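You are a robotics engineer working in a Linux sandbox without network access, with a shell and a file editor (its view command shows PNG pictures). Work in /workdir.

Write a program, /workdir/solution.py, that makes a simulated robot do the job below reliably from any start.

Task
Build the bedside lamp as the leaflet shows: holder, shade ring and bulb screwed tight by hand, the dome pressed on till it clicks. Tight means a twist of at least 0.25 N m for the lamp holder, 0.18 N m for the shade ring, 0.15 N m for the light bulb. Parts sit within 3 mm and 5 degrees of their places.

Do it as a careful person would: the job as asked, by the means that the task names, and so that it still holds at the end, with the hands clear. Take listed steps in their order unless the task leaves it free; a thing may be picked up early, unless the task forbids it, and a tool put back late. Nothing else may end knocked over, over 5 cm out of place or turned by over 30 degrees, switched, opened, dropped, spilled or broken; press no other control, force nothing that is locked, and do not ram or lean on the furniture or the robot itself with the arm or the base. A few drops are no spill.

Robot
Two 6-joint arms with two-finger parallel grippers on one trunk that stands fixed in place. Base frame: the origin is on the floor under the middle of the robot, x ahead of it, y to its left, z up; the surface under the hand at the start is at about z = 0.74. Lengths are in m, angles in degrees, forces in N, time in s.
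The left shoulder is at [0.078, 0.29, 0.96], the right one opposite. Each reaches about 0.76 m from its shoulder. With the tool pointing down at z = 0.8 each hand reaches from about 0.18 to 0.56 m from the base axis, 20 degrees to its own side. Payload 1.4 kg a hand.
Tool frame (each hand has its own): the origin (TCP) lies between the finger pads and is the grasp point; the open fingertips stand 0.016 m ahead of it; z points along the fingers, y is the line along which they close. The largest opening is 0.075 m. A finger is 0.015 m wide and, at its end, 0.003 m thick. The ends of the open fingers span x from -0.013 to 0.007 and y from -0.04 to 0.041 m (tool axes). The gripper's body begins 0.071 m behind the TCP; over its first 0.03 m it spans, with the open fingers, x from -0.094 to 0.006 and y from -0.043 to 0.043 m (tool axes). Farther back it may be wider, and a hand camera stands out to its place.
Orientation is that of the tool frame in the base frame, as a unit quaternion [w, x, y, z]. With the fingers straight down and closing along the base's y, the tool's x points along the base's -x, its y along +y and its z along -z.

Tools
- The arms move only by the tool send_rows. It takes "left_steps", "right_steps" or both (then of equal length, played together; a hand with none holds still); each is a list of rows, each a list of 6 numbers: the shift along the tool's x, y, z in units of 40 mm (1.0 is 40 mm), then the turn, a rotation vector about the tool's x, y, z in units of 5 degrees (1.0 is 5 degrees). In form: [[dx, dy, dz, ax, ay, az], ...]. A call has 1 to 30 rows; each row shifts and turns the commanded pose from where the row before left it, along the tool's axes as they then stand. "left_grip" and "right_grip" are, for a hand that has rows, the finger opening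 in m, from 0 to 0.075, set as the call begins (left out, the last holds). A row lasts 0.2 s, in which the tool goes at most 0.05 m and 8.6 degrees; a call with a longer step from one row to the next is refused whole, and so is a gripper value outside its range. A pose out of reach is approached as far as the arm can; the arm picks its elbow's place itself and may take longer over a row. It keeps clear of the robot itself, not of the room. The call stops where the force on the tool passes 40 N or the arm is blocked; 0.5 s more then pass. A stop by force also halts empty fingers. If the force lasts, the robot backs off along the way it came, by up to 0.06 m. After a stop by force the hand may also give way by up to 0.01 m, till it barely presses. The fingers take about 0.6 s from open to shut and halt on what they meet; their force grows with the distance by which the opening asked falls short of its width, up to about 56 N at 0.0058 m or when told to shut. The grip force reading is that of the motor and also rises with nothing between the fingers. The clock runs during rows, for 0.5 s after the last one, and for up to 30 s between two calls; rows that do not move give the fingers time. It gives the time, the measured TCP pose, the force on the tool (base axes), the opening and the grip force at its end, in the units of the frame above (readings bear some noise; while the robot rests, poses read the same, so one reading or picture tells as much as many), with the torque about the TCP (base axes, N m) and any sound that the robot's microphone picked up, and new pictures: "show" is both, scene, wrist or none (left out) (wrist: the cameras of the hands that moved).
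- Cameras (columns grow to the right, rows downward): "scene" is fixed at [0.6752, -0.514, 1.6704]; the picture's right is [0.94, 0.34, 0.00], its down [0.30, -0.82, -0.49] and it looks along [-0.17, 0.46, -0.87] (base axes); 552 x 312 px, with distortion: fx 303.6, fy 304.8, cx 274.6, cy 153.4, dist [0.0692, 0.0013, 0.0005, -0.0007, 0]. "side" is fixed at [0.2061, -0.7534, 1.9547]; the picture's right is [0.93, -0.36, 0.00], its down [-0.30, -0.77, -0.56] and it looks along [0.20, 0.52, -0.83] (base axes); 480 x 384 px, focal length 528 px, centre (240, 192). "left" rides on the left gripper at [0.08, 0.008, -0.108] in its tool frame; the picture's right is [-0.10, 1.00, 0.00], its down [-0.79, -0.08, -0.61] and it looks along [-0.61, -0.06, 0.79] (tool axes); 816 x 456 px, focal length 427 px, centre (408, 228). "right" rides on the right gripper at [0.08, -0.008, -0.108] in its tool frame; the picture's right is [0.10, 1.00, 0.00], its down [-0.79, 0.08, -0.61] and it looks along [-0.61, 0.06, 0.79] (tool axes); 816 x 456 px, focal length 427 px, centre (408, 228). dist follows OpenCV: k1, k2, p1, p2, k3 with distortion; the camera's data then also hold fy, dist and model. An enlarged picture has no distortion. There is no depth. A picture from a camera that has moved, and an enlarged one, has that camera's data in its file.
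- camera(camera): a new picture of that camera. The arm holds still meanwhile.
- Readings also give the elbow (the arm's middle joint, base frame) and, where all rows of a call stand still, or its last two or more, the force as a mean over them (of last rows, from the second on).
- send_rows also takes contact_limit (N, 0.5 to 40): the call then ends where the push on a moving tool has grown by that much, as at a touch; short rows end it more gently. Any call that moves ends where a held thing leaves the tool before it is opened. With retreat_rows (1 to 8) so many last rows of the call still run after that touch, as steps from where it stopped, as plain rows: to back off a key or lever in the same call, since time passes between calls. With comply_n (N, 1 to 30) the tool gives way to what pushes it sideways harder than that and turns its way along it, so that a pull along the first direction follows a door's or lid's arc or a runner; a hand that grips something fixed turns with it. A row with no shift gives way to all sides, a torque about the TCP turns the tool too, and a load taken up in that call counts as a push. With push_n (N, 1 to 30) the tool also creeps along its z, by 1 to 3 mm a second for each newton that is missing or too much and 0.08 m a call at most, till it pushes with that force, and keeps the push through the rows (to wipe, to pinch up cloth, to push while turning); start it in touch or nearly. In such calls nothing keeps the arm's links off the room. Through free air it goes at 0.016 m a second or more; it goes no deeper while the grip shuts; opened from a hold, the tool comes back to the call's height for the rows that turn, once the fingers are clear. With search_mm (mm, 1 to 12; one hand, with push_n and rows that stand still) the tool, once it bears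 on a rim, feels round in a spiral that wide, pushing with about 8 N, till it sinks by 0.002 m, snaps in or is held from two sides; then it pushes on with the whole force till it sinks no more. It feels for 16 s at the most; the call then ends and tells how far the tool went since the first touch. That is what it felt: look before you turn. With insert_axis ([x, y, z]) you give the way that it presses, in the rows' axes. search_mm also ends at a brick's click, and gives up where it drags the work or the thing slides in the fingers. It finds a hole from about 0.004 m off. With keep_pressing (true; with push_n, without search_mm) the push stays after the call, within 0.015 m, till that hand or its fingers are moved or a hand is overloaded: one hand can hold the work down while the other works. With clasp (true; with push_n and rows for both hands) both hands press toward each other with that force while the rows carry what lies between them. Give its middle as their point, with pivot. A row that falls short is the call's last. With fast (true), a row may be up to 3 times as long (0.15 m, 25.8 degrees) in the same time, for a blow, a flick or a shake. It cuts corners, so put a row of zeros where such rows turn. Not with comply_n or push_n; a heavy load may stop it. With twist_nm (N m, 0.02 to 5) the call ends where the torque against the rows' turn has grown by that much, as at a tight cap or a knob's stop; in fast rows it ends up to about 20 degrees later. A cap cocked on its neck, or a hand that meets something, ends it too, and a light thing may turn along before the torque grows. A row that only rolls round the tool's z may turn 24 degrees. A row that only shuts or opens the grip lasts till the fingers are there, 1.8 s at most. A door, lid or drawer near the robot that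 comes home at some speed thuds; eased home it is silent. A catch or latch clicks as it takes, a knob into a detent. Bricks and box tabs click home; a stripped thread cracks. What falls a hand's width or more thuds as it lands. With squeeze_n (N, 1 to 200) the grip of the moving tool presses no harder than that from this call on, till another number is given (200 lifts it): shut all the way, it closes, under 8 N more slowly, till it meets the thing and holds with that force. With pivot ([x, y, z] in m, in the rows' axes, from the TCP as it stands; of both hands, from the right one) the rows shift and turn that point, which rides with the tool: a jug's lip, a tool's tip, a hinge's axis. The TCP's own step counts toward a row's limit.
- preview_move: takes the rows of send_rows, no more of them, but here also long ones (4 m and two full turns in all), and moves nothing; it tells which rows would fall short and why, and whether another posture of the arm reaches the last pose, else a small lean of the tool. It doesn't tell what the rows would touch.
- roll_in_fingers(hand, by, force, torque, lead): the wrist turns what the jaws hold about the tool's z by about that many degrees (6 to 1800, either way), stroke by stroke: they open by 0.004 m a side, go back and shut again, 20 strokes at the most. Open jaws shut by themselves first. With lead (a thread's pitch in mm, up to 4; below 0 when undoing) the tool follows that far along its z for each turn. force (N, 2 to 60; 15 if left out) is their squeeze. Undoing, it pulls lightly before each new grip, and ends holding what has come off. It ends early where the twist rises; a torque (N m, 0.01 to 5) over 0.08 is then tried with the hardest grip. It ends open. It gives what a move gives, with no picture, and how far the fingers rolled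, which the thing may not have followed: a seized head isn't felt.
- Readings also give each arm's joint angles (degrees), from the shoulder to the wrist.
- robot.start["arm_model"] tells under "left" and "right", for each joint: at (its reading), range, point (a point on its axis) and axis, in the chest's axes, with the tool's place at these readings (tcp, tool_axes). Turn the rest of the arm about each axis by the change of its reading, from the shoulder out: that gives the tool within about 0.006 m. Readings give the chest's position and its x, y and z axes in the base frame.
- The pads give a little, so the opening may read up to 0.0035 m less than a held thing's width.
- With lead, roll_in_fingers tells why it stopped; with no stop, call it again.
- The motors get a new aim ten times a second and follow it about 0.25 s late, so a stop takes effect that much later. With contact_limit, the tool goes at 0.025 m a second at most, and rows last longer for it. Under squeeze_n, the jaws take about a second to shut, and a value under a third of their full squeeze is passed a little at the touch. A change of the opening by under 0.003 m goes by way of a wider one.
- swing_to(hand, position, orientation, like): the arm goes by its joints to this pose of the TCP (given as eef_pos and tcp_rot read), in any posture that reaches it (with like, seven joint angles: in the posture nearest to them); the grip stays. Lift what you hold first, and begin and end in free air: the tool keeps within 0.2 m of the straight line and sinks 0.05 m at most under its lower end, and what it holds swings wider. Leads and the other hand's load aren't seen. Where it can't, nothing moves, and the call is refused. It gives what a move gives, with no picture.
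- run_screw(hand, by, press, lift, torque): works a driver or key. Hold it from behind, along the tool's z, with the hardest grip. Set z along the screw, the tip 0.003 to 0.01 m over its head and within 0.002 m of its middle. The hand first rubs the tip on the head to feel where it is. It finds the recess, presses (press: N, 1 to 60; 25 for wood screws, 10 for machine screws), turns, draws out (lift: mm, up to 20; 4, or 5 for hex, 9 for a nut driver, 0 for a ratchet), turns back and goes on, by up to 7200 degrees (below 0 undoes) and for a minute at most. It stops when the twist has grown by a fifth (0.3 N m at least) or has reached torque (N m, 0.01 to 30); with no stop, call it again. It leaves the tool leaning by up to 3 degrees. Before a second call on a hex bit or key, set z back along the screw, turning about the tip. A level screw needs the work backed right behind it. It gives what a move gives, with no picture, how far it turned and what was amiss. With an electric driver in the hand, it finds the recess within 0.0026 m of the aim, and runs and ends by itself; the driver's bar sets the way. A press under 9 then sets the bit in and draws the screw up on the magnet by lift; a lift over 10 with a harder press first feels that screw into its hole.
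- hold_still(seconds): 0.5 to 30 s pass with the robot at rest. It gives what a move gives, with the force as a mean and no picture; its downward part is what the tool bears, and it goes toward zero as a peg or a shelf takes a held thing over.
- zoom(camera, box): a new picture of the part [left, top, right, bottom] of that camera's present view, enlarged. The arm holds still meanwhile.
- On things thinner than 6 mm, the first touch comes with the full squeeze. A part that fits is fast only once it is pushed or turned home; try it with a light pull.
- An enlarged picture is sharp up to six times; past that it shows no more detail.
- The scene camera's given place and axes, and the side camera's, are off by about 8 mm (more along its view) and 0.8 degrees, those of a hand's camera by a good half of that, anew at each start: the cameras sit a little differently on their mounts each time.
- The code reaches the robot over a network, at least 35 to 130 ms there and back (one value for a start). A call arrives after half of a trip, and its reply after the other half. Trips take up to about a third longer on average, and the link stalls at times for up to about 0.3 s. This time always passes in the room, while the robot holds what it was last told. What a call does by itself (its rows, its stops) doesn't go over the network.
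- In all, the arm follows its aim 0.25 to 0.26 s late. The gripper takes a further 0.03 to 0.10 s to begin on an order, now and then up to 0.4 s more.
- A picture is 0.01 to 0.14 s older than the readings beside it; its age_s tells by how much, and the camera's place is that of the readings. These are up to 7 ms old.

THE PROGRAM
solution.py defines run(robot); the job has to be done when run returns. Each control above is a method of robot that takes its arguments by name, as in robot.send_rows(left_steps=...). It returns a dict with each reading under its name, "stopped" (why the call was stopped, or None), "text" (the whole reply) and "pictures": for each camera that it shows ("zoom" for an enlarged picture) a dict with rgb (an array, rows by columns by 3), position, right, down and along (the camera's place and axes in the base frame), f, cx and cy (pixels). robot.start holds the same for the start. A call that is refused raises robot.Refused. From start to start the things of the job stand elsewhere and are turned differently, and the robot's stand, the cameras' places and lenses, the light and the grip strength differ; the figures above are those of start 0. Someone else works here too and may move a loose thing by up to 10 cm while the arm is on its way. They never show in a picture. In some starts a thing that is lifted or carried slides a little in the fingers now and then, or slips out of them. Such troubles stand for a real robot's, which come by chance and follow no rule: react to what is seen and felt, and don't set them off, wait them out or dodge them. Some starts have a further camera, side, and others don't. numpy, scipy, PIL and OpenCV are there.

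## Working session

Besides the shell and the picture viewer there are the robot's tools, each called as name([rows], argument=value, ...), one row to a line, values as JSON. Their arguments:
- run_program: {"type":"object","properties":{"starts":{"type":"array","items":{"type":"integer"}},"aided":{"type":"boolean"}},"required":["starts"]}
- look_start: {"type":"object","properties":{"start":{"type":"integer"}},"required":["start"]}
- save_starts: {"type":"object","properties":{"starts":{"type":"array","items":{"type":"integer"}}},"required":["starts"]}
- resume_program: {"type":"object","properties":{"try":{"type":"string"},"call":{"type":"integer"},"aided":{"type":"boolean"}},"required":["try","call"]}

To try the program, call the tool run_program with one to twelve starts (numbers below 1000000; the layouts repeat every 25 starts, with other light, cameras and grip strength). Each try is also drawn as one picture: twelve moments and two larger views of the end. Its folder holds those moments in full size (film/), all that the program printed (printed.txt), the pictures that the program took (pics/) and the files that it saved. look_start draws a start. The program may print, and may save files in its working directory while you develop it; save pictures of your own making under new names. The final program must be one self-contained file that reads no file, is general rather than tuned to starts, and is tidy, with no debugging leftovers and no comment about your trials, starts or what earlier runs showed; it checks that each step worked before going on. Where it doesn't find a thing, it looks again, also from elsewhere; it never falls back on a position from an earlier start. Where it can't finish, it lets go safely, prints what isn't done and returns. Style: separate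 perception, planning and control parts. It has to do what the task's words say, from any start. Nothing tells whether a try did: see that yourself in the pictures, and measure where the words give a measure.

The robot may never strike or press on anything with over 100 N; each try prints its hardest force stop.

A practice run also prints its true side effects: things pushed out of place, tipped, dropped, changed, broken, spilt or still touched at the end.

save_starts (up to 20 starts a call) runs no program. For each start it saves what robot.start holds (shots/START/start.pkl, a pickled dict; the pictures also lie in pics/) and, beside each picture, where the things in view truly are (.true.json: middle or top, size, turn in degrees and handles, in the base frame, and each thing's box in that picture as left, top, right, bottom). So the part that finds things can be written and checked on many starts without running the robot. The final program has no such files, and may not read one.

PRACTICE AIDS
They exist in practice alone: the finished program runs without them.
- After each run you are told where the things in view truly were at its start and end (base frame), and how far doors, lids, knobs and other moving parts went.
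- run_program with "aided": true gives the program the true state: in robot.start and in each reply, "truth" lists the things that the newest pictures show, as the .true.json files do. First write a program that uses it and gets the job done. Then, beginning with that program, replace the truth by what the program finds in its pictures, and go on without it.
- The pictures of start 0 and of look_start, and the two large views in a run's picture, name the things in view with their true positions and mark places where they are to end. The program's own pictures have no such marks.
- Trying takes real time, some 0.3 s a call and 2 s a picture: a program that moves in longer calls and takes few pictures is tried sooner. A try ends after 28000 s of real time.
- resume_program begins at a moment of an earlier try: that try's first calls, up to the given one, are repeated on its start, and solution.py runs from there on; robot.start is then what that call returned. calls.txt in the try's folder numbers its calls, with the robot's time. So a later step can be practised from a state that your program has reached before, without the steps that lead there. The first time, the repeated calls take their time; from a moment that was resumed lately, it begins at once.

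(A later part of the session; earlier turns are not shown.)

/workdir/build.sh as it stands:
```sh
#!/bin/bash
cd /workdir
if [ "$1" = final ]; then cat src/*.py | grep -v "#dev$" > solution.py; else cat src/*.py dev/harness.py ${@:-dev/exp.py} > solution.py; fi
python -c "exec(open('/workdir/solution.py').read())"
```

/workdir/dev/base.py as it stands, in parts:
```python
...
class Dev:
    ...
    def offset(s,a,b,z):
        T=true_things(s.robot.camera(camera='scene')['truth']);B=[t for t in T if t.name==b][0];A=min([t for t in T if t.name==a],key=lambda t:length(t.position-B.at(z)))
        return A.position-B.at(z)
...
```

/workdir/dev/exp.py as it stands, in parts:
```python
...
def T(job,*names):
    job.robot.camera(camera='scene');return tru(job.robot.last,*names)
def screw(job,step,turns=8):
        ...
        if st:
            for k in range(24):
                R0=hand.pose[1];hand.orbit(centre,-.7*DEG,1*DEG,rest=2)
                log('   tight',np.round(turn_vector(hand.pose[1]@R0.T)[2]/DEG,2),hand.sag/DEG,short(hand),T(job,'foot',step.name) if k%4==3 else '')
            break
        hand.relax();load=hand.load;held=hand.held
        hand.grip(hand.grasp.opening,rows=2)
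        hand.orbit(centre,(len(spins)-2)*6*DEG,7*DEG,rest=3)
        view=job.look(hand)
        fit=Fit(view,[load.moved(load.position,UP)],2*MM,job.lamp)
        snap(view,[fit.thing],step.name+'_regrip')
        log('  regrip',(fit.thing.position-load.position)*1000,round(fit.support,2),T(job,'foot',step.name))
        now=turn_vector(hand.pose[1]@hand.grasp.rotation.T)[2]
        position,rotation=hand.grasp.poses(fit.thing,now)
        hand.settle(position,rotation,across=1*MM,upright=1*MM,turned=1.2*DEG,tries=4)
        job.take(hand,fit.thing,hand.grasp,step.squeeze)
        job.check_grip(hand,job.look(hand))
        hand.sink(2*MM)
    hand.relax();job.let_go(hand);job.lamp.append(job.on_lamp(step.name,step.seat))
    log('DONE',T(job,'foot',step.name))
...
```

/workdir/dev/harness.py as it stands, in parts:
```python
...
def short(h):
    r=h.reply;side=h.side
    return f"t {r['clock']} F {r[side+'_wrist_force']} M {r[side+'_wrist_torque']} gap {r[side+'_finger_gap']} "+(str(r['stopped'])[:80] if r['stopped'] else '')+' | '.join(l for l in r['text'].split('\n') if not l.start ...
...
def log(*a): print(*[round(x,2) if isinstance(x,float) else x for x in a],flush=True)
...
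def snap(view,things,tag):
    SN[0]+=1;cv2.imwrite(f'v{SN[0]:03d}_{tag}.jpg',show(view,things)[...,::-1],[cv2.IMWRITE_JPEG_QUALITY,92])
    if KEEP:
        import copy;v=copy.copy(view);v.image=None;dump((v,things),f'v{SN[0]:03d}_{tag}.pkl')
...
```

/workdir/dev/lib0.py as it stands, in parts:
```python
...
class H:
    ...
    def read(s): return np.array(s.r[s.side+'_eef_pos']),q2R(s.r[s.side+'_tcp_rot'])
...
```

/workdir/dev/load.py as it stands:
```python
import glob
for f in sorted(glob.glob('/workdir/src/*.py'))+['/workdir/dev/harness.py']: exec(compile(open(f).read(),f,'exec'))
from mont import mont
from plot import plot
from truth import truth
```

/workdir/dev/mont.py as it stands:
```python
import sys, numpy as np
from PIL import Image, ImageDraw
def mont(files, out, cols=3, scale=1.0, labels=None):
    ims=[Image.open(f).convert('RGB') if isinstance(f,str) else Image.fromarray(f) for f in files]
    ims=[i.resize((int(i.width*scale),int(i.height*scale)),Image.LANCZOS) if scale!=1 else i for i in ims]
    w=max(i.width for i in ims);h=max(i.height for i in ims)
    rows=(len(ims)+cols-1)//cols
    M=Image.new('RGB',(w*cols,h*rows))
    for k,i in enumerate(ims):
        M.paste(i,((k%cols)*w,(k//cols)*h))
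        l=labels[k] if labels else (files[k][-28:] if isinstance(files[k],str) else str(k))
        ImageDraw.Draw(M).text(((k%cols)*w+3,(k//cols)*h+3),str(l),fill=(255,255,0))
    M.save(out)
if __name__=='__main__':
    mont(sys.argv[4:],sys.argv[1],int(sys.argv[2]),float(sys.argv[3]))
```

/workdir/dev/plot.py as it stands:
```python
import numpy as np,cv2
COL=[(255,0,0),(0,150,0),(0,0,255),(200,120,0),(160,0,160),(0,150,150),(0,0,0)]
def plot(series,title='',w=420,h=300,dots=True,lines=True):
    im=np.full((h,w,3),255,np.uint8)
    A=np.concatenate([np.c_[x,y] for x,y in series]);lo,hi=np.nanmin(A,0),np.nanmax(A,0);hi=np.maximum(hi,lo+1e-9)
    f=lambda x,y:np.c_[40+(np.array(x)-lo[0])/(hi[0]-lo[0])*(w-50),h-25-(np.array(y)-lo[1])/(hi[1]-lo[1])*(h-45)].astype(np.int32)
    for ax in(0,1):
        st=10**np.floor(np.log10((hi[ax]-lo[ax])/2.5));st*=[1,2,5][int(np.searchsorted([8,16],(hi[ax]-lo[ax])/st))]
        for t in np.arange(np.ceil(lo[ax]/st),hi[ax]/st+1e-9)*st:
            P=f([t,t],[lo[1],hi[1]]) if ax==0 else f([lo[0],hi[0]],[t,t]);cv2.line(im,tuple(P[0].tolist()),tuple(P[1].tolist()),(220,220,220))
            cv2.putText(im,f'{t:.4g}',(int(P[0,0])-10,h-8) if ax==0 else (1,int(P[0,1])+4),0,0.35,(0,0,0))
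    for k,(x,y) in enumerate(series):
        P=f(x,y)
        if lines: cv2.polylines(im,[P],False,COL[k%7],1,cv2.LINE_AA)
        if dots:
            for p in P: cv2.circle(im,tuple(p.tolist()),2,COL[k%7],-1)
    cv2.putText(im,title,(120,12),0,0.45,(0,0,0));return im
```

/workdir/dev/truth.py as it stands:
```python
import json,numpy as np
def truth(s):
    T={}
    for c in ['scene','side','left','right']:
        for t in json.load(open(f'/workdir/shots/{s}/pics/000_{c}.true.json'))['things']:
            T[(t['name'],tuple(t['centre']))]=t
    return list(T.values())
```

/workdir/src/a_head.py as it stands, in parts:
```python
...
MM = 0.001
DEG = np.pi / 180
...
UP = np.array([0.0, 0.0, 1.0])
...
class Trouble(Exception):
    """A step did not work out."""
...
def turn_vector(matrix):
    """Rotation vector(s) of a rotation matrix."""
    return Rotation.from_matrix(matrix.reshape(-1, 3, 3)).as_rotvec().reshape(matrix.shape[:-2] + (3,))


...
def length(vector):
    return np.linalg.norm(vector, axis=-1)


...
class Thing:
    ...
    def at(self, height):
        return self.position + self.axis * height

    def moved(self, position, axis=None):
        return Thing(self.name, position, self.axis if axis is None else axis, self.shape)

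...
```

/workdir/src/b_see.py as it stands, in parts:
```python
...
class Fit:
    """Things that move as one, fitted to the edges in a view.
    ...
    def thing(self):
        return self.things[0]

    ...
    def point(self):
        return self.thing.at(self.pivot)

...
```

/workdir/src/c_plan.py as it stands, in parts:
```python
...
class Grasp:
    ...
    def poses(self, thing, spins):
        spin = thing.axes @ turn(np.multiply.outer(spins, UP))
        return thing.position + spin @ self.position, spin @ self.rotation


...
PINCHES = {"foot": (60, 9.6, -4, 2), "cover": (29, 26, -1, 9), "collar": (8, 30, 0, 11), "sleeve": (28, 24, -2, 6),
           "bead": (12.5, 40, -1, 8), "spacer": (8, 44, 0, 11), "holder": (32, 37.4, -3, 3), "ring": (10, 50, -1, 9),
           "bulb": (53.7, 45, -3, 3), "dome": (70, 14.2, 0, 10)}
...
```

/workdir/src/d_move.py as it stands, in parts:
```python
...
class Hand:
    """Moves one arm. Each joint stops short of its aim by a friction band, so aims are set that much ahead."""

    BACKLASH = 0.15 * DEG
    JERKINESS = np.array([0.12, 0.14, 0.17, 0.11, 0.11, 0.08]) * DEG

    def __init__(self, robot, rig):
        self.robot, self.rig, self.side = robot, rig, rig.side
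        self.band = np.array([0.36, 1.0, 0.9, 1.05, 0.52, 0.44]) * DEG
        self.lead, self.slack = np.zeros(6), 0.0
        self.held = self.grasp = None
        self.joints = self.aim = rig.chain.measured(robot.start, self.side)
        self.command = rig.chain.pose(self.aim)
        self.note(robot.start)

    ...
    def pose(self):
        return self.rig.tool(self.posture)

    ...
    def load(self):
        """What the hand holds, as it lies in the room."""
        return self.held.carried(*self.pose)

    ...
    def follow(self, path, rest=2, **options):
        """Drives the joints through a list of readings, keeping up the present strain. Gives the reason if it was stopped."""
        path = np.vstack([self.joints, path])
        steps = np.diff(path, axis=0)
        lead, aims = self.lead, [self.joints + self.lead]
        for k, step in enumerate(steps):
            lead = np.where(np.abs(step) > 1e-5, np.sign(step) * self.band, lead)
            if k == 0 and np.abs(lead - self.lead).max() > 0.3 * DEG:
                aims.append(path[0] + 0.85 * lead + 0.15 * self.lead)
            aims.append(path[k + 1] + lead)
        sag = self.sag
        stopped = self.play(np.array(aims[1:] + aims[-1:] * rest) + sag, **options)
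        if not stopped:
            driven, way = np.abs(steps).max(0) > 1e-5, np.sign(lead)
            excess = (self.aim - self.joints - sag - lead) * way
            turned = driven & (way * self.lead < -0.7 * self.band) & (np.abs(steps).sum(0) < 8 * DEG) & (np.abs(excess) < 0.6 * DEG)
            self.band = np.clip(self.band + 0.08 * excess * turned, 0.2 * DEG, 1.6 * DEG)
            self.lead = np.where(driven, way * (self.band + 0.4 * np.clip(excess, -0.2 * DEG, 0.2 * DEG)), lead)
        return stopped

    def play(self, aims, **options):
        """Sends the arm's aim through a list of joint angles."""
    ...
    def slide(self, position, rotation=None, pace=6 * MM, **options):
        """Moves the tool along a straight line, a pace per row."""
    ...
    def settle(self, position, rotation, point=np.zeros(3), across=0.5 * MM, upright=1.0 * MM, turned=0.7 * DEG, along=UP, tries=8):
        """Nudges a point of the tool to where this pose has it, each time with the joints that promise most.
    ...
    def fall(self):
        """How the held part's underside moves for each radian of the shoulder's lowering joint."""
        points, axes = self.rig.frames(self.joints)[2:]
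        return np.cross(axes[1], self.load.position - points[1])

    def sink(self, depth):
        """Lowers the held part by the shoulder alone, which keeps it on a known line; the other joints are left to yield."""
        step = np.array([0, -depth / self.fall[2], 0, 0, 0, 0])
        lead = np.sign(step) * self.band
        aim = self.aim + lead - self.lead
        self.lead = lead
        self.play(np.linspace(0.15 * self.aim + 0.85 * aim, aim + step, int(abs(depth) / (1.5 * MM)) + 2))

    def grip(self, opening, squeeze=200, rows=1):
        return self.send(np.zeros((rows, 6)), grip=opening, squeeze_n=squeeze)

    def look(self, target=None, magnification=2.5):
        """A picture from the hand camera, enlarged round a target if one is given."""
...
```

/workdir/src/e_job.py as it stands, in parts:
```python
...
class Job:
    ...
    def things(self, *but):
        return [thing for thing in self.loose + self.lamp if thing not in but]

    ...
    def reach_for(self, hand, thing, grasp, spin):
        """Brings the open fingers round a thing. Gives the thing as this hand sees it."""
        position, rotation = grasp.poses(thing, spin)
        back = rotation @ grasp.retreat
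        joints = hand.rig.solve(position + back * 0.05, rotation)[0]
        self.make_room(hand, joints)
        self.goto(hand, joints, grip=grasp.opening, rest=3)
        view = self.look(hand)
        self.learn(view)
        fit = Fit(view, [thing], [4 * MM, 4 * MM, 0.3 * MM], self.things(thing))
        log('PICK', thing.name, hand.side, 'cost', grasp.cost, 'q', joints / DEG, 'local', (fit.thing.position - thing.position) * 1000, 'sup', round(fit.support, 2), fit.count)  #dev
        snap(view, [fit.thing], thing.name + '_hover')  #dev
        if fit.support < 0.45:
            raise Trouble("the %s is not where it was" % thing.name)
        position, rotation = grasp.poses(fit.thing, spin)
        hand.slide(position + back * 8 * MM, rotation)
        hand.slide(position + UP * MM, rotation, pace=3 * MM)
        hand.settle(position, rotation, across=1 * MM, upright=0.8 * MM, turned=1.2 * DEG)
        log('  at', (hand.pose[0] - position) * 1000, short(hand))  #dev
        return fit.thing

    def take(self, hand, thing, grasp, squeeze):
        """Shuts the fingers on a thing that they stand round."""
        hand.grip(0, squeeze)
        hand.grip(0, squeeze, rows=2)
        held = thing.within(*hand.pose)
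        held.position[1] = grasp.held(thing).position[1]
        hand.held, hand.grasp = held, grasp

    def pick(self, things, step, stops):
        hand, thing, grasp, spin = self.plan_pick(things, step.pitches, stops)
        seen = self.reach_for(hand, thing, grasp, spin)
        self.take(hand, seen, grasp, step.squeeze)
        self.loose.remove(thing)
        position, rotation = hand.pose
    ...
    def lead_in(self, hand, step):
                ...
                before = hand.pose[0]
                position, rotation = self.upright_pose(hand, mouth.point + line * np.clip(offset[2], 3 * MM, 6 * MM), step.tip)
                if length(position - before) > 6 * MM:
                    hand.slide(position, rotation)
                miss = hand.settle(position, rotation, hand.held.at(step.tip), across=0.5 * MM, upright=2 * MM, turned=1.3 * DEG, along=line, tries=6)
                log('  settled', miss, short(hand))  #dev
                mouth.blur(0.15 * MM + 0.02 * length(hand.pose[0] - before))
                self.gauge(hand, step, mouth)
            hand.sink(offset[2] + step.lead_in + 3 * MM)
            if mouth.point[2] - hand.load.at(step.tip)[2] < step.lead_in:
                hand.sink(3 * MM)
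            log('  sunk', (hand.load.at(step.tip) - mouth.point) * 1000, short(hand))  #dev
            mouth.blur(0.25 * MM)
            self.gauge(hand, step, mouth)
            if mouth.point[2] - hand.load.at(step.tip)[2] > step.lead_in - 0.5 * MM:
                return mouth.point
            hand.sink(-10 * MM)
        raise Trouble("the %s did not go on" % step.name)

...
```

```bash
cd /workdir; cat runs/032_start23/printed.txt | cut -c1-170 | grep -v inhand | head -70; ls runs/032_start14; rm -f view/a.png; python dev/mont.py view/a.png 2 0.8 runs/032_start14/v001*.jpg runs/032_start14/pics/$(ls runs/032_start14/pics | grep png | tail -1)
```

```text
left fingers 0.94 [ 0.   0.1 -0.  -0.8  0.4 -1.4] [-0.7 -0.   2.8  2.4 -2.6 -0.5]
right fingers 0.91 [-0.1  0.2 -0.2  1.1 -1.1  2.6] [ 6.4 -4.3  1.3 -1.9 -3.9  4.6]
PICK cover left cost 0.0 q [  0.3  29.6 113.7  -4.7  89.6   1.5] local [ 1. -0. -0.] sup 0.89 254
  at [2.3 0.2 2.6] t 100.6 F [0.1, -0.9, 2.5] M [0.13, -0.11, -0.02] gap 0.0481 
  up [-4.8  0.2 30.5] strain [-0.  -0.8 -0.4 -1.  -0.1  0. ] t 108.9 F [-0.2, 0.6, -2.8] M [-0.03, 0.05, 0.02] gap 0.0248 
MATE cover [34.1 27.5 94.  20.3 88.4  0.8]
    view own [ 0.7 -3.  41.5] sup 0.97 265 0.0 0 tilt [-0.5  0.6] => [ 0.7 -3.  41.5] +- [3. 3. 3.] true [-1. -3. 40.]
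    view obs [ 0.2 -2.7 39.3] sup 0.88 139 0.78 50 tilt [-0.5 -0. ] => [ 0.4 -2.6 39.3] +- [2.2 0.6 0.3] true [-1. -3. 39.]
    view obs [-2.7 -2.8 39.3] sup 0.69 136 0.44 57 tilt [-0.6 -0.2] => [-2.6 -3.4 39.4] +- [0.2 0.2 0.2] true [-2. -3. 37.]
  settled 0.7 t 133.3 F [-0.2, -0.2, 0.5] M [0.05, 0.04, 0.05] gap 0.0248 
    view own [ 0.7 -0.2  5.3] sup 0.98 265 0.0 0 tilt [-0.4  0.3] => [ 0.7 -0.2  5.3] +- [0.9 0.9 0.9] true [3. 0. 6.]
    view obs [ 2.9 -0.3  5.3] sup 0.81 199 1.0 12 tilt [-0.7 -0.4] => [2.7 0.1 5.3] +- [0.2 0.8 0.8] true [3. 0. 5.]
    view obs [2.6 0.8 5.3] sup 0.81 228 0.94 16 tilt [-0.1 -0.4] => [2.6 0.8 5.3] +- [0.2 0.2 0.7] true [3. 1. 4.]
  settled 1.37 t 144.9 F [1.1, -1.2, -1.8] M [0.02, 0.05, 0.01] gap 0.0248 
    view own [ 1.  -0.4  3.8] sup 0.96 265 0.0 0 tilt [0.2 0.9] => [ 1.  -0.4  3.8] +- [0.3 0.3 0.7] true [ 2. -1.  4.]
    view obs [ 1.1 -1.   3.8] sup 0.8 215 1.0 15 tilt [0.3 0.3] => [ 1.  -0.8  3.8] +- [0.3 0.2 0.6] true [ 2. -1.  4.]
  sunk [ 0.6 -0.2 -2.2] t 149.0 F [-2.9, 1.3, -1.0] M [0.04, 0.01, 0.0] gap 0.0248 
    view own [ 0.6 -0.2 -2.2] sup 0.96 266 0.0 0 tilt [0.8 0.5] => [ 0.6 -0.2 -2.2] +- [0.4 0.3 0.7] true [ 1.  0. -2.]
    view obs [ 0.7 -0.5 -2.2] sup 0.76 207 1.0 14 tilt [ 0.8 -0.2] => [ 0.6 -0.4 -2.2] +- [0.4 0.2 0.6] true [ 1.  0. -2.]
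  settled 1.14 t 152.8 F [1.3, -0.1, -2.4] M [-0.02, -0.06, -0.03] gap 0.0248 
    view own [ 0.4 -0.4  4.3] sup 0.97 265 0.0 0 tilt [0.5 0.8] => [ 0.4 -0.4  4.3] +- [0.4 0.3 0.7] true [0. 0. 4.]
    view obs [ 0.3 -0.   4.3] sup 0.79 202 1.0 18 tilt [ 0.7 -0.1] => [ 0.4 -0.1  4.3] +- [0.4 0.2 0.6] true [0. 0. 4.]
  sunk [-0.9  0.8 -2.3] t 156.9 F [-2.7, 1.2, -0.6] M [0.02, 0.02, -0.03] gap 0.0248 
    view own [-0.9  0.8 -2.3] sup 0.97 265 0.0 0 tilt [1.3 0.3] => [-0.9  0.8 -2.3] +- [0.5 0.3 0.6] true [ 0.  1. -2.]
    view obs [-0.7  0.4 -2.3] sup 0.78 199 1.0 14 tilt [ 1.2 -0.5] => [-0.8  0.5 -2.3] +- [0.5 0.2 0.6] true [ 0.  1. -2.]
    view obs [-0.8  0.5 -2.3] sup 0.78 224 0.0 0 tilt [ 1.2 -0.3] => [-0.8  0.5 -2.3] +- [0.5 0.2 0.6] true [ 0.  0. -3.]
    view obs [-0.4  0.4 -2.3] sup 0.76 223 1.0 9 tilt [ 1.2 -0.3] => [-0.5  0.6 -2.3] +- [0.2 0.2 0.5] true [ 0.  0. -3.]
  sunk [-0.3 -0.2 -2.4] t 172.1 F [-2.8, 0.7, -1.2] M [0.01, 0.01, -0.04] gap 0.0248 
    view own [-0.4 -0.2 -2.4] sup 0.97 266 0.0 0 tilt [1.3 0.4] => [-0.4 -0.2 -2.4] +- [0.3 0.3 0.6] true [ 0.  0. -2.]
    view obs [-0.2 -0.3 -2.4] sup 0.77 221 1.0 10 tilt [ 1.1 -0.3] => [-0.2 -0.2 -2.4] +- [0.2 0.3 0.5] true [ 0.  0. -3.]
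  settled 1.28 t 175.9 F [1.7, -1.2, -2.6] M [0.0, 0.03, -0.01] gap 0.0248 
    view own [ 0.9 -0.3  2.7] sup 0.96 265 0.0 0 tilt [0.8 0.8] => [ 0.9 -0.3  2.7] +- [0.3 0.4 0.6] true [1. 0. 3.]
    view obs [ 0.6 -0.6  2.7] sup 0.79 212 1.0 12 tilt [0.6 0.2] => [ 0.7 -0.4  2.6] +- [0.2 0.4 0.5] true [1. 0. 4.]
  sunk [ 0.2 -0.6  1.1] t 179.8 F [-1.9, 1.9, -0.7] M [0.0, 0.0, 0.0] gap 0.0248 
    view own [ 0.2 -0.6  1.1] sup 0.97 265 0.0 0 tilt [1.  0.7] => [ 0.2 -0.6  1.1] +- [0.3 0.5 0.6] true [1. 0. 1.]
    view obs [ 0.4 -0.8  1.1] sup 0.82 218 1.0 11 tilt [0.7 0.1] => [ 0.3 -0.6  1. ] +- [0.2 0.4 0.5] true [1. 0. 1.]
    view obs [ 0.3 -0.4  1. ] sup 0.77 220 1.0 14 tilt [1.2 0.1] => [ 0.3 -0.5  1. ] +- [0.2 0.2 0.5] true [1. 0. 1.]
real 144.13 cpu 22.47 {'send_rows': array([59. , 96.3]), 'camera': array([23. , 16.6]), 'zoom': array([14. ,  9.3])}
Traceback (most recent call last):
  File "solution.py", line 1550, in run
    for step in STEPS[:6]: job.slide_on(step)
                           ~~~~~~~~~~~~^^^^^^
  File "solution.py", line 1427, in slide_on
    mouth = self.lead_in(hand, step)
  File "solution.py", line 1422, in lead_in
    raise Trouble("the %s did not go on" % step.name)
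<run_path>.Trouble: the cover did not go on
calls.txt
film
film.png
pics
printed.txt
solution.py
v001_holder_hover.jpg
v001_holder_hover.pkl
```

View /workdir/view/a.png

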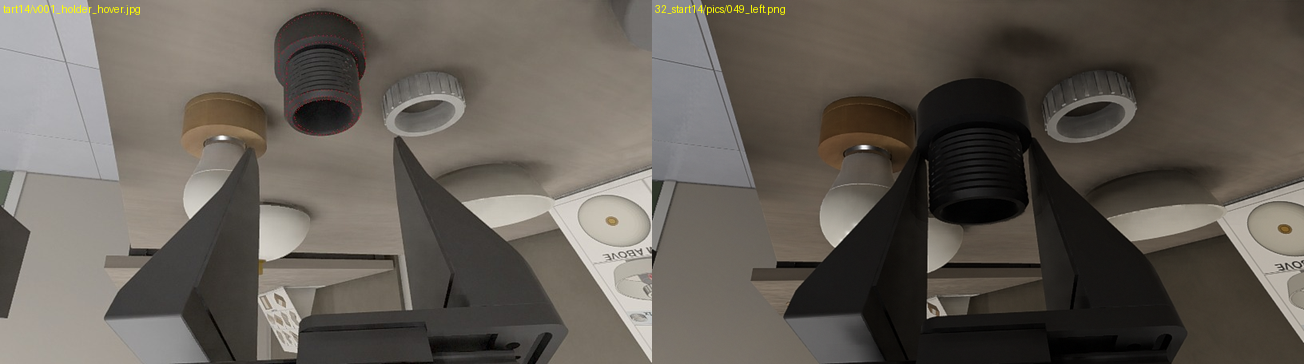

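```bash
cd /workdir; cat > dev/an9.py <<'E'
exec(open('/workdir/dev/load.py').read())
import pickle
np.set_printoptions(precision=2)
for s in (0,1):
    out=pickle.load(open(f'runs/031_start{s}/out.pkl','rb'))
    for R in (.42,.5,.58):
        l=[]
        for j in range(5):
            a=[[ (o[4]-o[5])[j]/DEG for o in out if o[0]==R and o[1]==j and o[3]==sg] for sg in(1,-1)]
            l.append(f"J{j+1} half {(np.mean(a[0])-np.mean(a[1]))/2:.2f} mid {(np.mean(a[0])+np.mean(a[1]))/2:.2f} sd {np.std(a[0]):.2f}")
        print(s,R,' | '.join(l))
    for j in range(5):
        print(' other joints move sd',j+1,np.std([o[6] for o in out if o[1]==j],0)/DEG)
E
OMP_NUM_THREADS=1 python dev/an9.py
```

```text
0 0.42 J1 half 0.41 mid 0.07 sd 0.12 | J2 half 1.42 mid -0.18 sd 0.12 | J3 half 0.73 mid -0.16 sd 0.18 | J4 half 0.91 mid -0.12 sd 0.19 | J5 half 0.77 mid 0.03 sd 0.13
0 0.5 J1 half 0.50 mid -0.02 sd 0.07 | J2 half 1.56 mid -0.18 sd 0.16 | J3 half 0.57 mid -0.15 sd 0.25 | J4 half 0.99 mid 0.04 sd 0.13 | J5 half 0.81 mid 0.08 sd 0.05
0 0.58 J1 half 0.41 mid -0.04 sd 0.04 | J2 half 1.62 mid -0.15 sd 0.20 | J3 half 0.67 mid -0.16 sd 0.22 | J4 half 1.00 mid -0.21 sd 0.16 | J5 half 0.82 mid 0.09 sd 0.10
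 other joints move sd 1 [0.2  0.03 0.02 0.02 0.03 0.04]
 other joints move sd 2 [0.05 0.25 0.03 0.05 0.04 0.03]
 other joints move sd 3 [0.03 0.02 0.31 0.05 0.04 0.02]
 other joints move sd 4 [0.04 0.02 0.05 0.31 0.04 0.02]
 other joints move sd 5 [0.04 0.01 0.02 0.02 0.22 0.02]
1 0.42 J1 half 0.36 mid -0.03 sd 0.05 | J2 half 1.35 mid -0.16 sd 0.12 | J3 half 0.58 mid -0.08 sd 0.15 | J4 half 0.79 mid -0.09 sd 0.15 | J5 half 0.72 mid -0.10 sd 0.13
1 0.5 J1 half 0.44 mid 0.04 sd 0.08 | J2 half 1.54 mid -0.14 sd 0.21 | J3 half 0.74 mid -0.17 sd 0.24 | J4 half 0.89 mid 0.00 sd 0.15 | J5 half 0.69 mid -0.03 sd 0.12
1 0.58 J1 half 0.43 mid 0.01 sd 0.07 | J2 half 1.57 mid -0.19 sd 0.16 | J3 half 0.63 mid -0.13 sd 0.15 | J4 half 0.79 mid 0.04 sd 0.16 | J5 half 0.64 mid -0.12 sd 0.11
 other joints move sd 1 [0.2  0.03 0.02 0.02 0.03 0.03]
 other joints move sd 2 [0.04 0.25 0.04 0.06 0.02 0.02]
 other joints move sd 3 [0.03 0.04 0.31 0.05 0.04 0.03]
 other joints move sd 4 [0.03 0.02 0.04 0.33 0.03 0.02]
 other joints move sd 5 [0.04 0.02 0.02 0.02 0.24 0.03]
```

```bash
cd /workdir; python - <<'E'
s=open('src/d_move.py').read()
old=s[s.index('    def sink(self'):s.index('    def grip(self')]
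new='''    def sink(self, depth, push=1.0 * DEG):
        """Lowers the held part by the shoulder alone, which keeps it on a known line; the other joints are left to yield.

        It goes on until the part is down that far, or the shoulder's strain has grown by push. Tells whether it got there.
        """
        goal, shoulder = self.load.position[2] - depth, np.eye(6)[1] * -np.sign(depth * self.fall[2])
        sag, lead = self.sag, shoulder * self.band
        aim, self.lead = self.aim + lead - self.lead, lead
        while True:
            left = (self.load.position[2] - goal) * np.sign(depth)
            if left < 0.5 * MM or (aim - self.joints - lead - sag) @ shoulder > push:
                return left < 0.5 * MM
            step = np.clip(left, 2 * MM, 12 * MM)
            if self.play(np.linspace(0.15 * self.aim + 0.85 * aim, aim + shoulder * step / abs(self.fall[2]), int(step / (1.5 * MM)) + 2)):
                return False
            aim = self.aim

'''
s=s.replace(old,new).replace("[0.36, 1.0, 0.9, 1.05, 0.52, 0.44]","[0.4, 1.35, 0.75, 0.92, 0.66, 0.52]").replace("0.2 * DEG, 1.6 * DEG","0.2 * DEG, 1.9 * DEG").replace("[0.12, 0.14, 0.17, 0.11, 0.11, 0.08]","[0.1, 0.2, 0.25, 0.2, 0.13, 0.1]")
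open('src/d_move.py','w').write(s)
s=open('src/e_job.py').read()
s=s.replace('''            hand.sink(offset[2] + step.lead_in + 3 * MM)
            if mouth.point[2] - hand.load.at(step.tip)[2] < step.lead_in:
                hand.sink(3 * MM)
''','''            hand.sink(offset[2] + step.lead_in + 2 * MM)
''')
old=s[s.index('        position, rotation = grasp.poses(fit.thing, spin)\n'):s.index('    def take(')]
new='''        position, rotation = grasp.poses(fit.thing, spin)
        hand.slide(position + back * 10 * MM + UP * 2 * MM, rotation, rest=3)
        return self.close_in(hand, fit.thing, grasp, spin)

    def close_in(self, hand, thing, grasp, spin):
        """Looks at a thing from just off the grasp, and moves into the grasp."""
        view = self.look(hand)
        fit = Fit(view, [thing], 1.5 * MM, [other for other in self.things() if length(other.position - thing.position) > 0.015])
        snap(view, [fit.thing], thing.name + '_near')  #dev
        log('  near', (fit.thing.position - thing.position) * 1000, round(fit.support, 2), fit.count)  #dev
        if fit.support < 0.45:
            raise Trouble("the %s is not between the fingers" % thing.name)
        position, rotation = grasp.poses(fit.thing, spin)
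        if length(position - hand.pose[0]) > 4 * MM:
            hand.slide(position + UP * MM, rotation, pace=3 * MM)
        hand.settle(position, rotation, across=1.2 * MM, upright=1 * MM, turned=1.5 * DEG, tries=6)
        log('  at', (hand.pose[0] - position) * 1000, short(hand))  #dev
        return fit.thing

'''
s=s.replace(old,new)
open('src/e_job.py','w').write(s)
s=open('src/c_plan.py').read()
s=s.replace('"holder": (32, 37.4, -3, 3)','"holder": (35, 37.4, -3, 5)')
open('src/c_plan.py','w').write(s)
s=open('dev/exp.py').read()
old=s[s.index("        view=job.look(hand)\n"):s.index("        job.check_grip")]
new='''        now=turn_vector(hand.pose[1]@hand.grasp.rotation.T)[2]
        seen=job.close_in(hand,load.moved(load.position,UP),hand.grasp,now)
        log('  regrip',T(job,'foot',step.name))
        job.take(hand,seen,hand.grasp,step.squeeze)
'''
open('dev/exp.py','w').write(s.replace(old,new))
E
./build.sh
```

```text
(no output)
```

run_program(starts=[14,23], aided=true)

```text
start 14: the program crashed; ended at 174 s after 86 calls; force stops 0; side effects: lamp holder is still touched; picture: runs/033_start14/film.png
truly, at the start (base frame, m): lamp foot middle [0.457, -0.085, 0.811], turned -91.0 degrees; foot cover middle [0.304, -0.103, 0.757], turned 96.0 degrees; brass collar middle [0.29, 0.302, 0.745], turned 76.0 degrees; wooden sleeve middle [0.462, 0.179, 0.76], turned -82.0 degrees; green bead middle [0.583, -0.153, 0.752], turned 111.0 degrees; brass collar middle [0.511, 0.118, 0.745], turned 139.0 degrees; dark spacer middle [0.568, 0.221, 0.745], turned -59.0 degrees; lamp shade middle [0.565, -0.341, 0.76], turned -139.0 degrees; lamp holder middle [0.318, -0.218, 0.762], turned -82.0 degrees; shade ring middle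 [0.399, -0.233, 0.748], turned 180.0 degrees; light bulb middle [0.287, -0.3, 0.783], turned -115.0 degrees; opal dome middle [0.37, -0.527, 0.778], turned -6.0 degrees; bulb stand middle [0.287, -0.3, 0.751], turned -115.0 degrees
truly, at the end (base frame, m): lamp foot middle [0.457, -0.085, 0.811], turned -91.0 degrees; foot cover middle [0.304, -0.103, 0.757], turned 96.0 degrees; brass collar middle [0.29, 0.302, 0.745], turned 76.0 degrees; wooden sleeve middle [0.462, 0.179, 0.76], turned -82.0 degrees; green bead middle [0.583, -0.153, 0.752], turned 111.0 degrees; brass collar middle [0.511, 0.118, 0.745], turned 139.0 degrees; dark spacer middle [0.568, 0.221, 0.745], turned -59.0 degrees; lamp shade middle [0.565, -0.341, 0.76], turned -139.0 degrees; lamp holder middle [0.457, -0.085, 0.9], turned -36.0 degrees; shade ring middle [0.399, -0.233, 0.748], turned 180.0 degrees; light bulb middle [0.287, -0.3, 0.783], turned -115.0 degrees; opal dome middle [0.37, -0.527, 0.778], turned -6.0 degrees; bulb stand middle [0.287, -0.3, 0.751], turned -115.0 degrees; leaflet middle [0.812, -0.148, 0.873], turned -88.0 degrees
p 36.1
    view own [ 0.1  0.1 -1.4] sup 0.68 265 0.59 41 tilt [0.8 0.1] => [ 0.9  0.  -0.8] +- [0.3 0.2 0.3] true [ 0.   0.  -3.5]
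    view obs [ 0.5  0.1 -0.8] sup 0.55 162 0.82 28 tilt [ 1.2 -0.4] => [ 0.6  0.1 -0.7] +- [0.2 0.2 0.3] true [ 0.   0.  -3.5]
  sunk [ 0.9  0.2 -0.7] t 144.3 F [-4.0, 4.5, 1.4] M [0.02, 0.01, 0.0] gap 0.0361 
  inhand [0. 0. 0.] [ 0.1  0.  -0. ] sup 0.68 263 gap 36.1
    view own [ 0.1  0.1 -1.4] sup 0.68 263 0.67 36 tilt [0.8 0.2] => [ 0.8  0.1 -0.9] +- [0.3 0.2 0.3] true [ 0.  -1.  -3.5]
    view obs [ 0.7  0.1 -0.9] sup 0.6 159 0.82 28 tilt [ 1.2 -0.3] => [ 0.7  0.1 -0.9] +- [0.2 0.2 0.3] true [ 0.  -1.  -3.5]
  sunk [0.2 0.2 0.2] t 153.3 F [-1.1, 0.9, 0.7] M [0.01, 0.04, 0.01] gap 0.0361 
  inhand [ 0. -0. -0.] [-0.  0.  0.] sup 0.66 261 gap 36.1
    view own [-0.6  0.7 -0.5] sup 0.66 261 0.7 37 tilt [0.8 0.3] => [ 0.1  0.4 -0. ] +- [0.3 0.2 0.4] true [ 0.   0.  -3.5]
    view obs [ 0.2  0.4 -0. ] sup 0.59 167 0.92 26 tilt [ 0.9 -0.3] => [ 0.2  0.4 -0. ] +- [0.2 0.2 0.3] true [ 0.   0.  -3.5]
  settled 1.44 t 163.5 F [1.5, -1.6, 0.8] M [0.04, -0.01, 0.05] gap 0.0361 
  inhand [-0.  0.  0.] [ 0. -0. -0.] sup 0.67 262 gap 36.1
    view own [-0.5 -0.4  3.6] sup 0.67 262 0.67 33 tilt [0.6 0.5] => [ 0.  -0.4  4. ] +- [0.3 0.2 0.4] true [ 0.  -1.   0.5]
    view obs [ 0.4 -0.3  5.7] sup 0.49 163 0.72 61 tilt [0.7 0.2] => [ 0.2 -0.4  5.5] +- [0.1 0.2 0.1] true [ 0.  -1.   0.5]
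  sunk [0.1 0.3 0.1] t 169.2 F [-2.1, 1.8, 4.4] M [-0.08, 0.04, -0.04] gap 0.0361 
  inhand [ 0.  0. -0.] [ 0.1 -0.1 -0.1] sup 0.66 267 gap 36.1
    view own [-0.6  0.5 -0.5] sup 0.66 267 0.72 39 tilt [0.9 0.2] => [ 0.   0.3 -0.1] +- [0.3 0.2 0.3] true [ 0.   0.  -3.5]
    view obs [ 0.3  0.3 -0.1] sup 0.54 160 0.96 28 tilt [ 0.8 -0.3] => [ 0.2  0.3 -0.1] +- [0.2 0.2 0.3] true [ 0.   0.  -3.5]
real 160.75 cpu 34.35 {'send_rows': array([ 55. , 100.6]), 'camera': array([23. , 17.2]), 'zoom': array([8. , 6.2])}
Traceback (most recent call last):
  File "solution.py", line 1566, in run
    screw(job,STEPS[6])
    ~~~~~^^^^^^^^^^^^^^
  File "solution.py", line 1525, in screw
    mouth=job.lead_in(hand,step)
  File "solution.py", line 1441, in lead_in
    raise Trouble("the %s did not go on" % step.name)
<run_path>.Trouble: the holder did not go on

start 23: the program crashed; ended at 682 s after 433 calls; force stops 2, the hardest at 47 N; side effects: lamp holder is still touched; picture: runs/033_start23/film.png
truly, at the start (base frame, m): lamp foot middle [0.472, 0.013, 0.811], turned 164.0 degrees; foot cover middle [0.556, 0.296, 0.757], turned 42.0 degrees; brass collar middle [0.368, 0.18, 0.745], turned 24.0 degrees; wooden sleeve middle [0.63, 0.16, 0.76], turned 84.0 degrees; green bead middle [0.332, 0.319, 0.752], turned 119.0 degrees; brass collar middle [0.608, 0.083, 0.745], turned -1.0 degrees; dark spacer middle [0.35, -0.025, 0.745], turned -87.0 degrees; lamp shade middle [0.61, -0.248, 0.76], turned -179.0 degrees; lamp holder middle [0.361, -0.181, 0.762], turned 171.0 degrees; shade ring middle [0.468, -0.161, 0.748], turned -76.0 degrees; light bulb middle [0.342, -0.338, 0.778], turned 50.0 degrees; opal dome middle [0.506, -0.465, 0.778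], turned 161.0 degrees; bulb stand middle [0.38, -0.311, 0.751], turned -71.0 degrees
truly, at the end (base frame, m): lamp foot middle [0.473, 0.013, 0.811], turned 164.0 degrees; foot cover middle [0.473, 0.013, 0.759], turned 8.0 degrees; brass collar middle [0.473, 0.012, 0.856], turned 13.0 degrees; wooden sleeve middle [0.473, 0.013, 0.807], turned 61.0 degrees; green bead middle [0.473, 0.013, 0.839], turned 81.0 degrees; brass collar middle [0.473, 0.013, 0.781], turned -16.0 degrees; dark spacer middle [0.473, 0.013, 0.867], turned -81.0 degrees; lamp shade middle [0.61, -0.248, 0.76], turned -179.0 degrees; lamp holder middle [0.474, 0.012, 0.909], turned -105.0 degrees; shade ring middle [0.468, -0.161, 0.748], turned -76.0 degrees; light bulb middle [0.342, -0.338, 0.778], turned 50.0 degrees; opal dome middle [0.506, -0.465, 0.778], turned 161.0 degrees; bulb stand middle [0.38, -0.311, 0.751], turned -71.0 degrees; leaflet middle [0.832, -0.153, 0.873], turned -85.0 degrees
[1.6 2.5 2.8] sup 0.56 170 0.61 327 tilt [-0.1 -0.5] => [1.5 0.8 2.7] +- [0.1 0.1 0.1] true [3.  0.  0.5]
  settled 1.36 t 653.1 F [-3.3, 3.2, 0.5] M [-0.01, -0.03, 0.04] gap 0.0361 stops so far: 2, the hardest at 47 N
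  inhand [ 0.  0. -0.] [-0.  0.  0.] sup 0.62 292 gap 36.1
    view own [1.1 0.3 1.9] sup 0.62 292 0.74 177 tilt [ 0.3 -0.7] => [0.7 0.1 2.4] +- [0.2 0.1 0.2] true [2.  0.  0.5]
    view obs [1.4 2.4 2.7] sup 0.56 162 0.59 327 tilt [ 0.  -0.5] => [1.2 0.3 2.6] +- [0.1 0.1 0.1] true [2.  0.  0.5]
  settled 4.0 t 660.5 F [-0.5, 0.1, 0.1] M [-0.04, 0.05, -0.04] gap 0.0361 stops so far: 2, the hardest at 47 N
  inhand [ 0. -0. -0.] [-0.  0.  0.] sup 0.64 292 gap 36.1
    view own [-0.7 -0.6  1.5] sup 0.64 292 0.74 191 tilt [0.9 0. ] => [-1.1 -1.1  1.8] +- [0.2 0.1 0.2] true [ 1.  -1.  -0.5]
    view obs [ 0.  -0.3  0.8] sup 0.5 171 0.61 311 tilt [0.5 0.6] => [-0.2 -0.8  1.2] +- [0.1 0.1 0.1] true [ 1.  -1.  -0.5]
  sunk [-0.4  0.8 -2.1] t 666.0 F [-2.1, 0.9, 4.0] M [-0.28, -0.01, -0.01] gap 0.0361 stops so far: 2, the hardest at 47 N
  inhand [-0.1 -0.   0.1] [ 0.2 -0.5 -0.1] sup 0.65 289 gap 36.1
    view own [-0.5  0.4 -2.4] sup 0.65 289 0.7 194 tilt [ 0.5 -0.3] => [-0.2  0.6 -2.5] +- [0.2 0.1 0.2] true [ 1.   0.  -3.5]
    view obs [-0.5  1.4 -2.5] sup 0.44 173 0.7 300 tilt [-0.1  0.3] => [-0.4  0.5 -2.3] +- [0.1 0.1 0.1] true [ 1.   0.  -3.5]
  sunk [-0.4  0.5 -2.1] t 676.6 F [-2.6, 2.2, 2.0] M [-0.26, -0.03, 0.04] gap 0.0361 stops so far: 2, the hardest at 47 N
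  inhand [ 0.  -0.   0.1] [-0.1 -0.   0. ] sup 0.64 287 gap 36.1
    view own [-0.5  0.4 -2.4] sup 0.64 287 0.69 193 tilt [ 0.5 -0.3] => [-0.5  0.4 -2.3] +- [0.2 0.1 0.2] true [ 1.   0.  -3.5]
    view obs [-0.4  1.7 -2.4] sup 0.48 176 0.67 299 tilt [-0.4 -0. ] => [-0.3  0.5 -2.3] +- [0.1 0.1 0.1] true [ 0.   0.  -3.5]
real 724.16 cpu 68.12 {'send_rows': array([307. , 551.1]), 'camera': array([81. , 56.8]), 'zoom': array([45. , 47.7])}
Traceback (most recent call last):
  File "solution.py", line 1566, in run
    screw(job,STEPS[6])
    ~~~~~^^^^^^^^^^^^^^
  File "solution.py", line 1525, in screw
    mouth=job.lead_in(hand,step)
  File "solution.py", line 1441, in lead_in
    raise Trouble("the %s did not go on" % step.name)
<run_path>.Trouble: the holder did not go on
```

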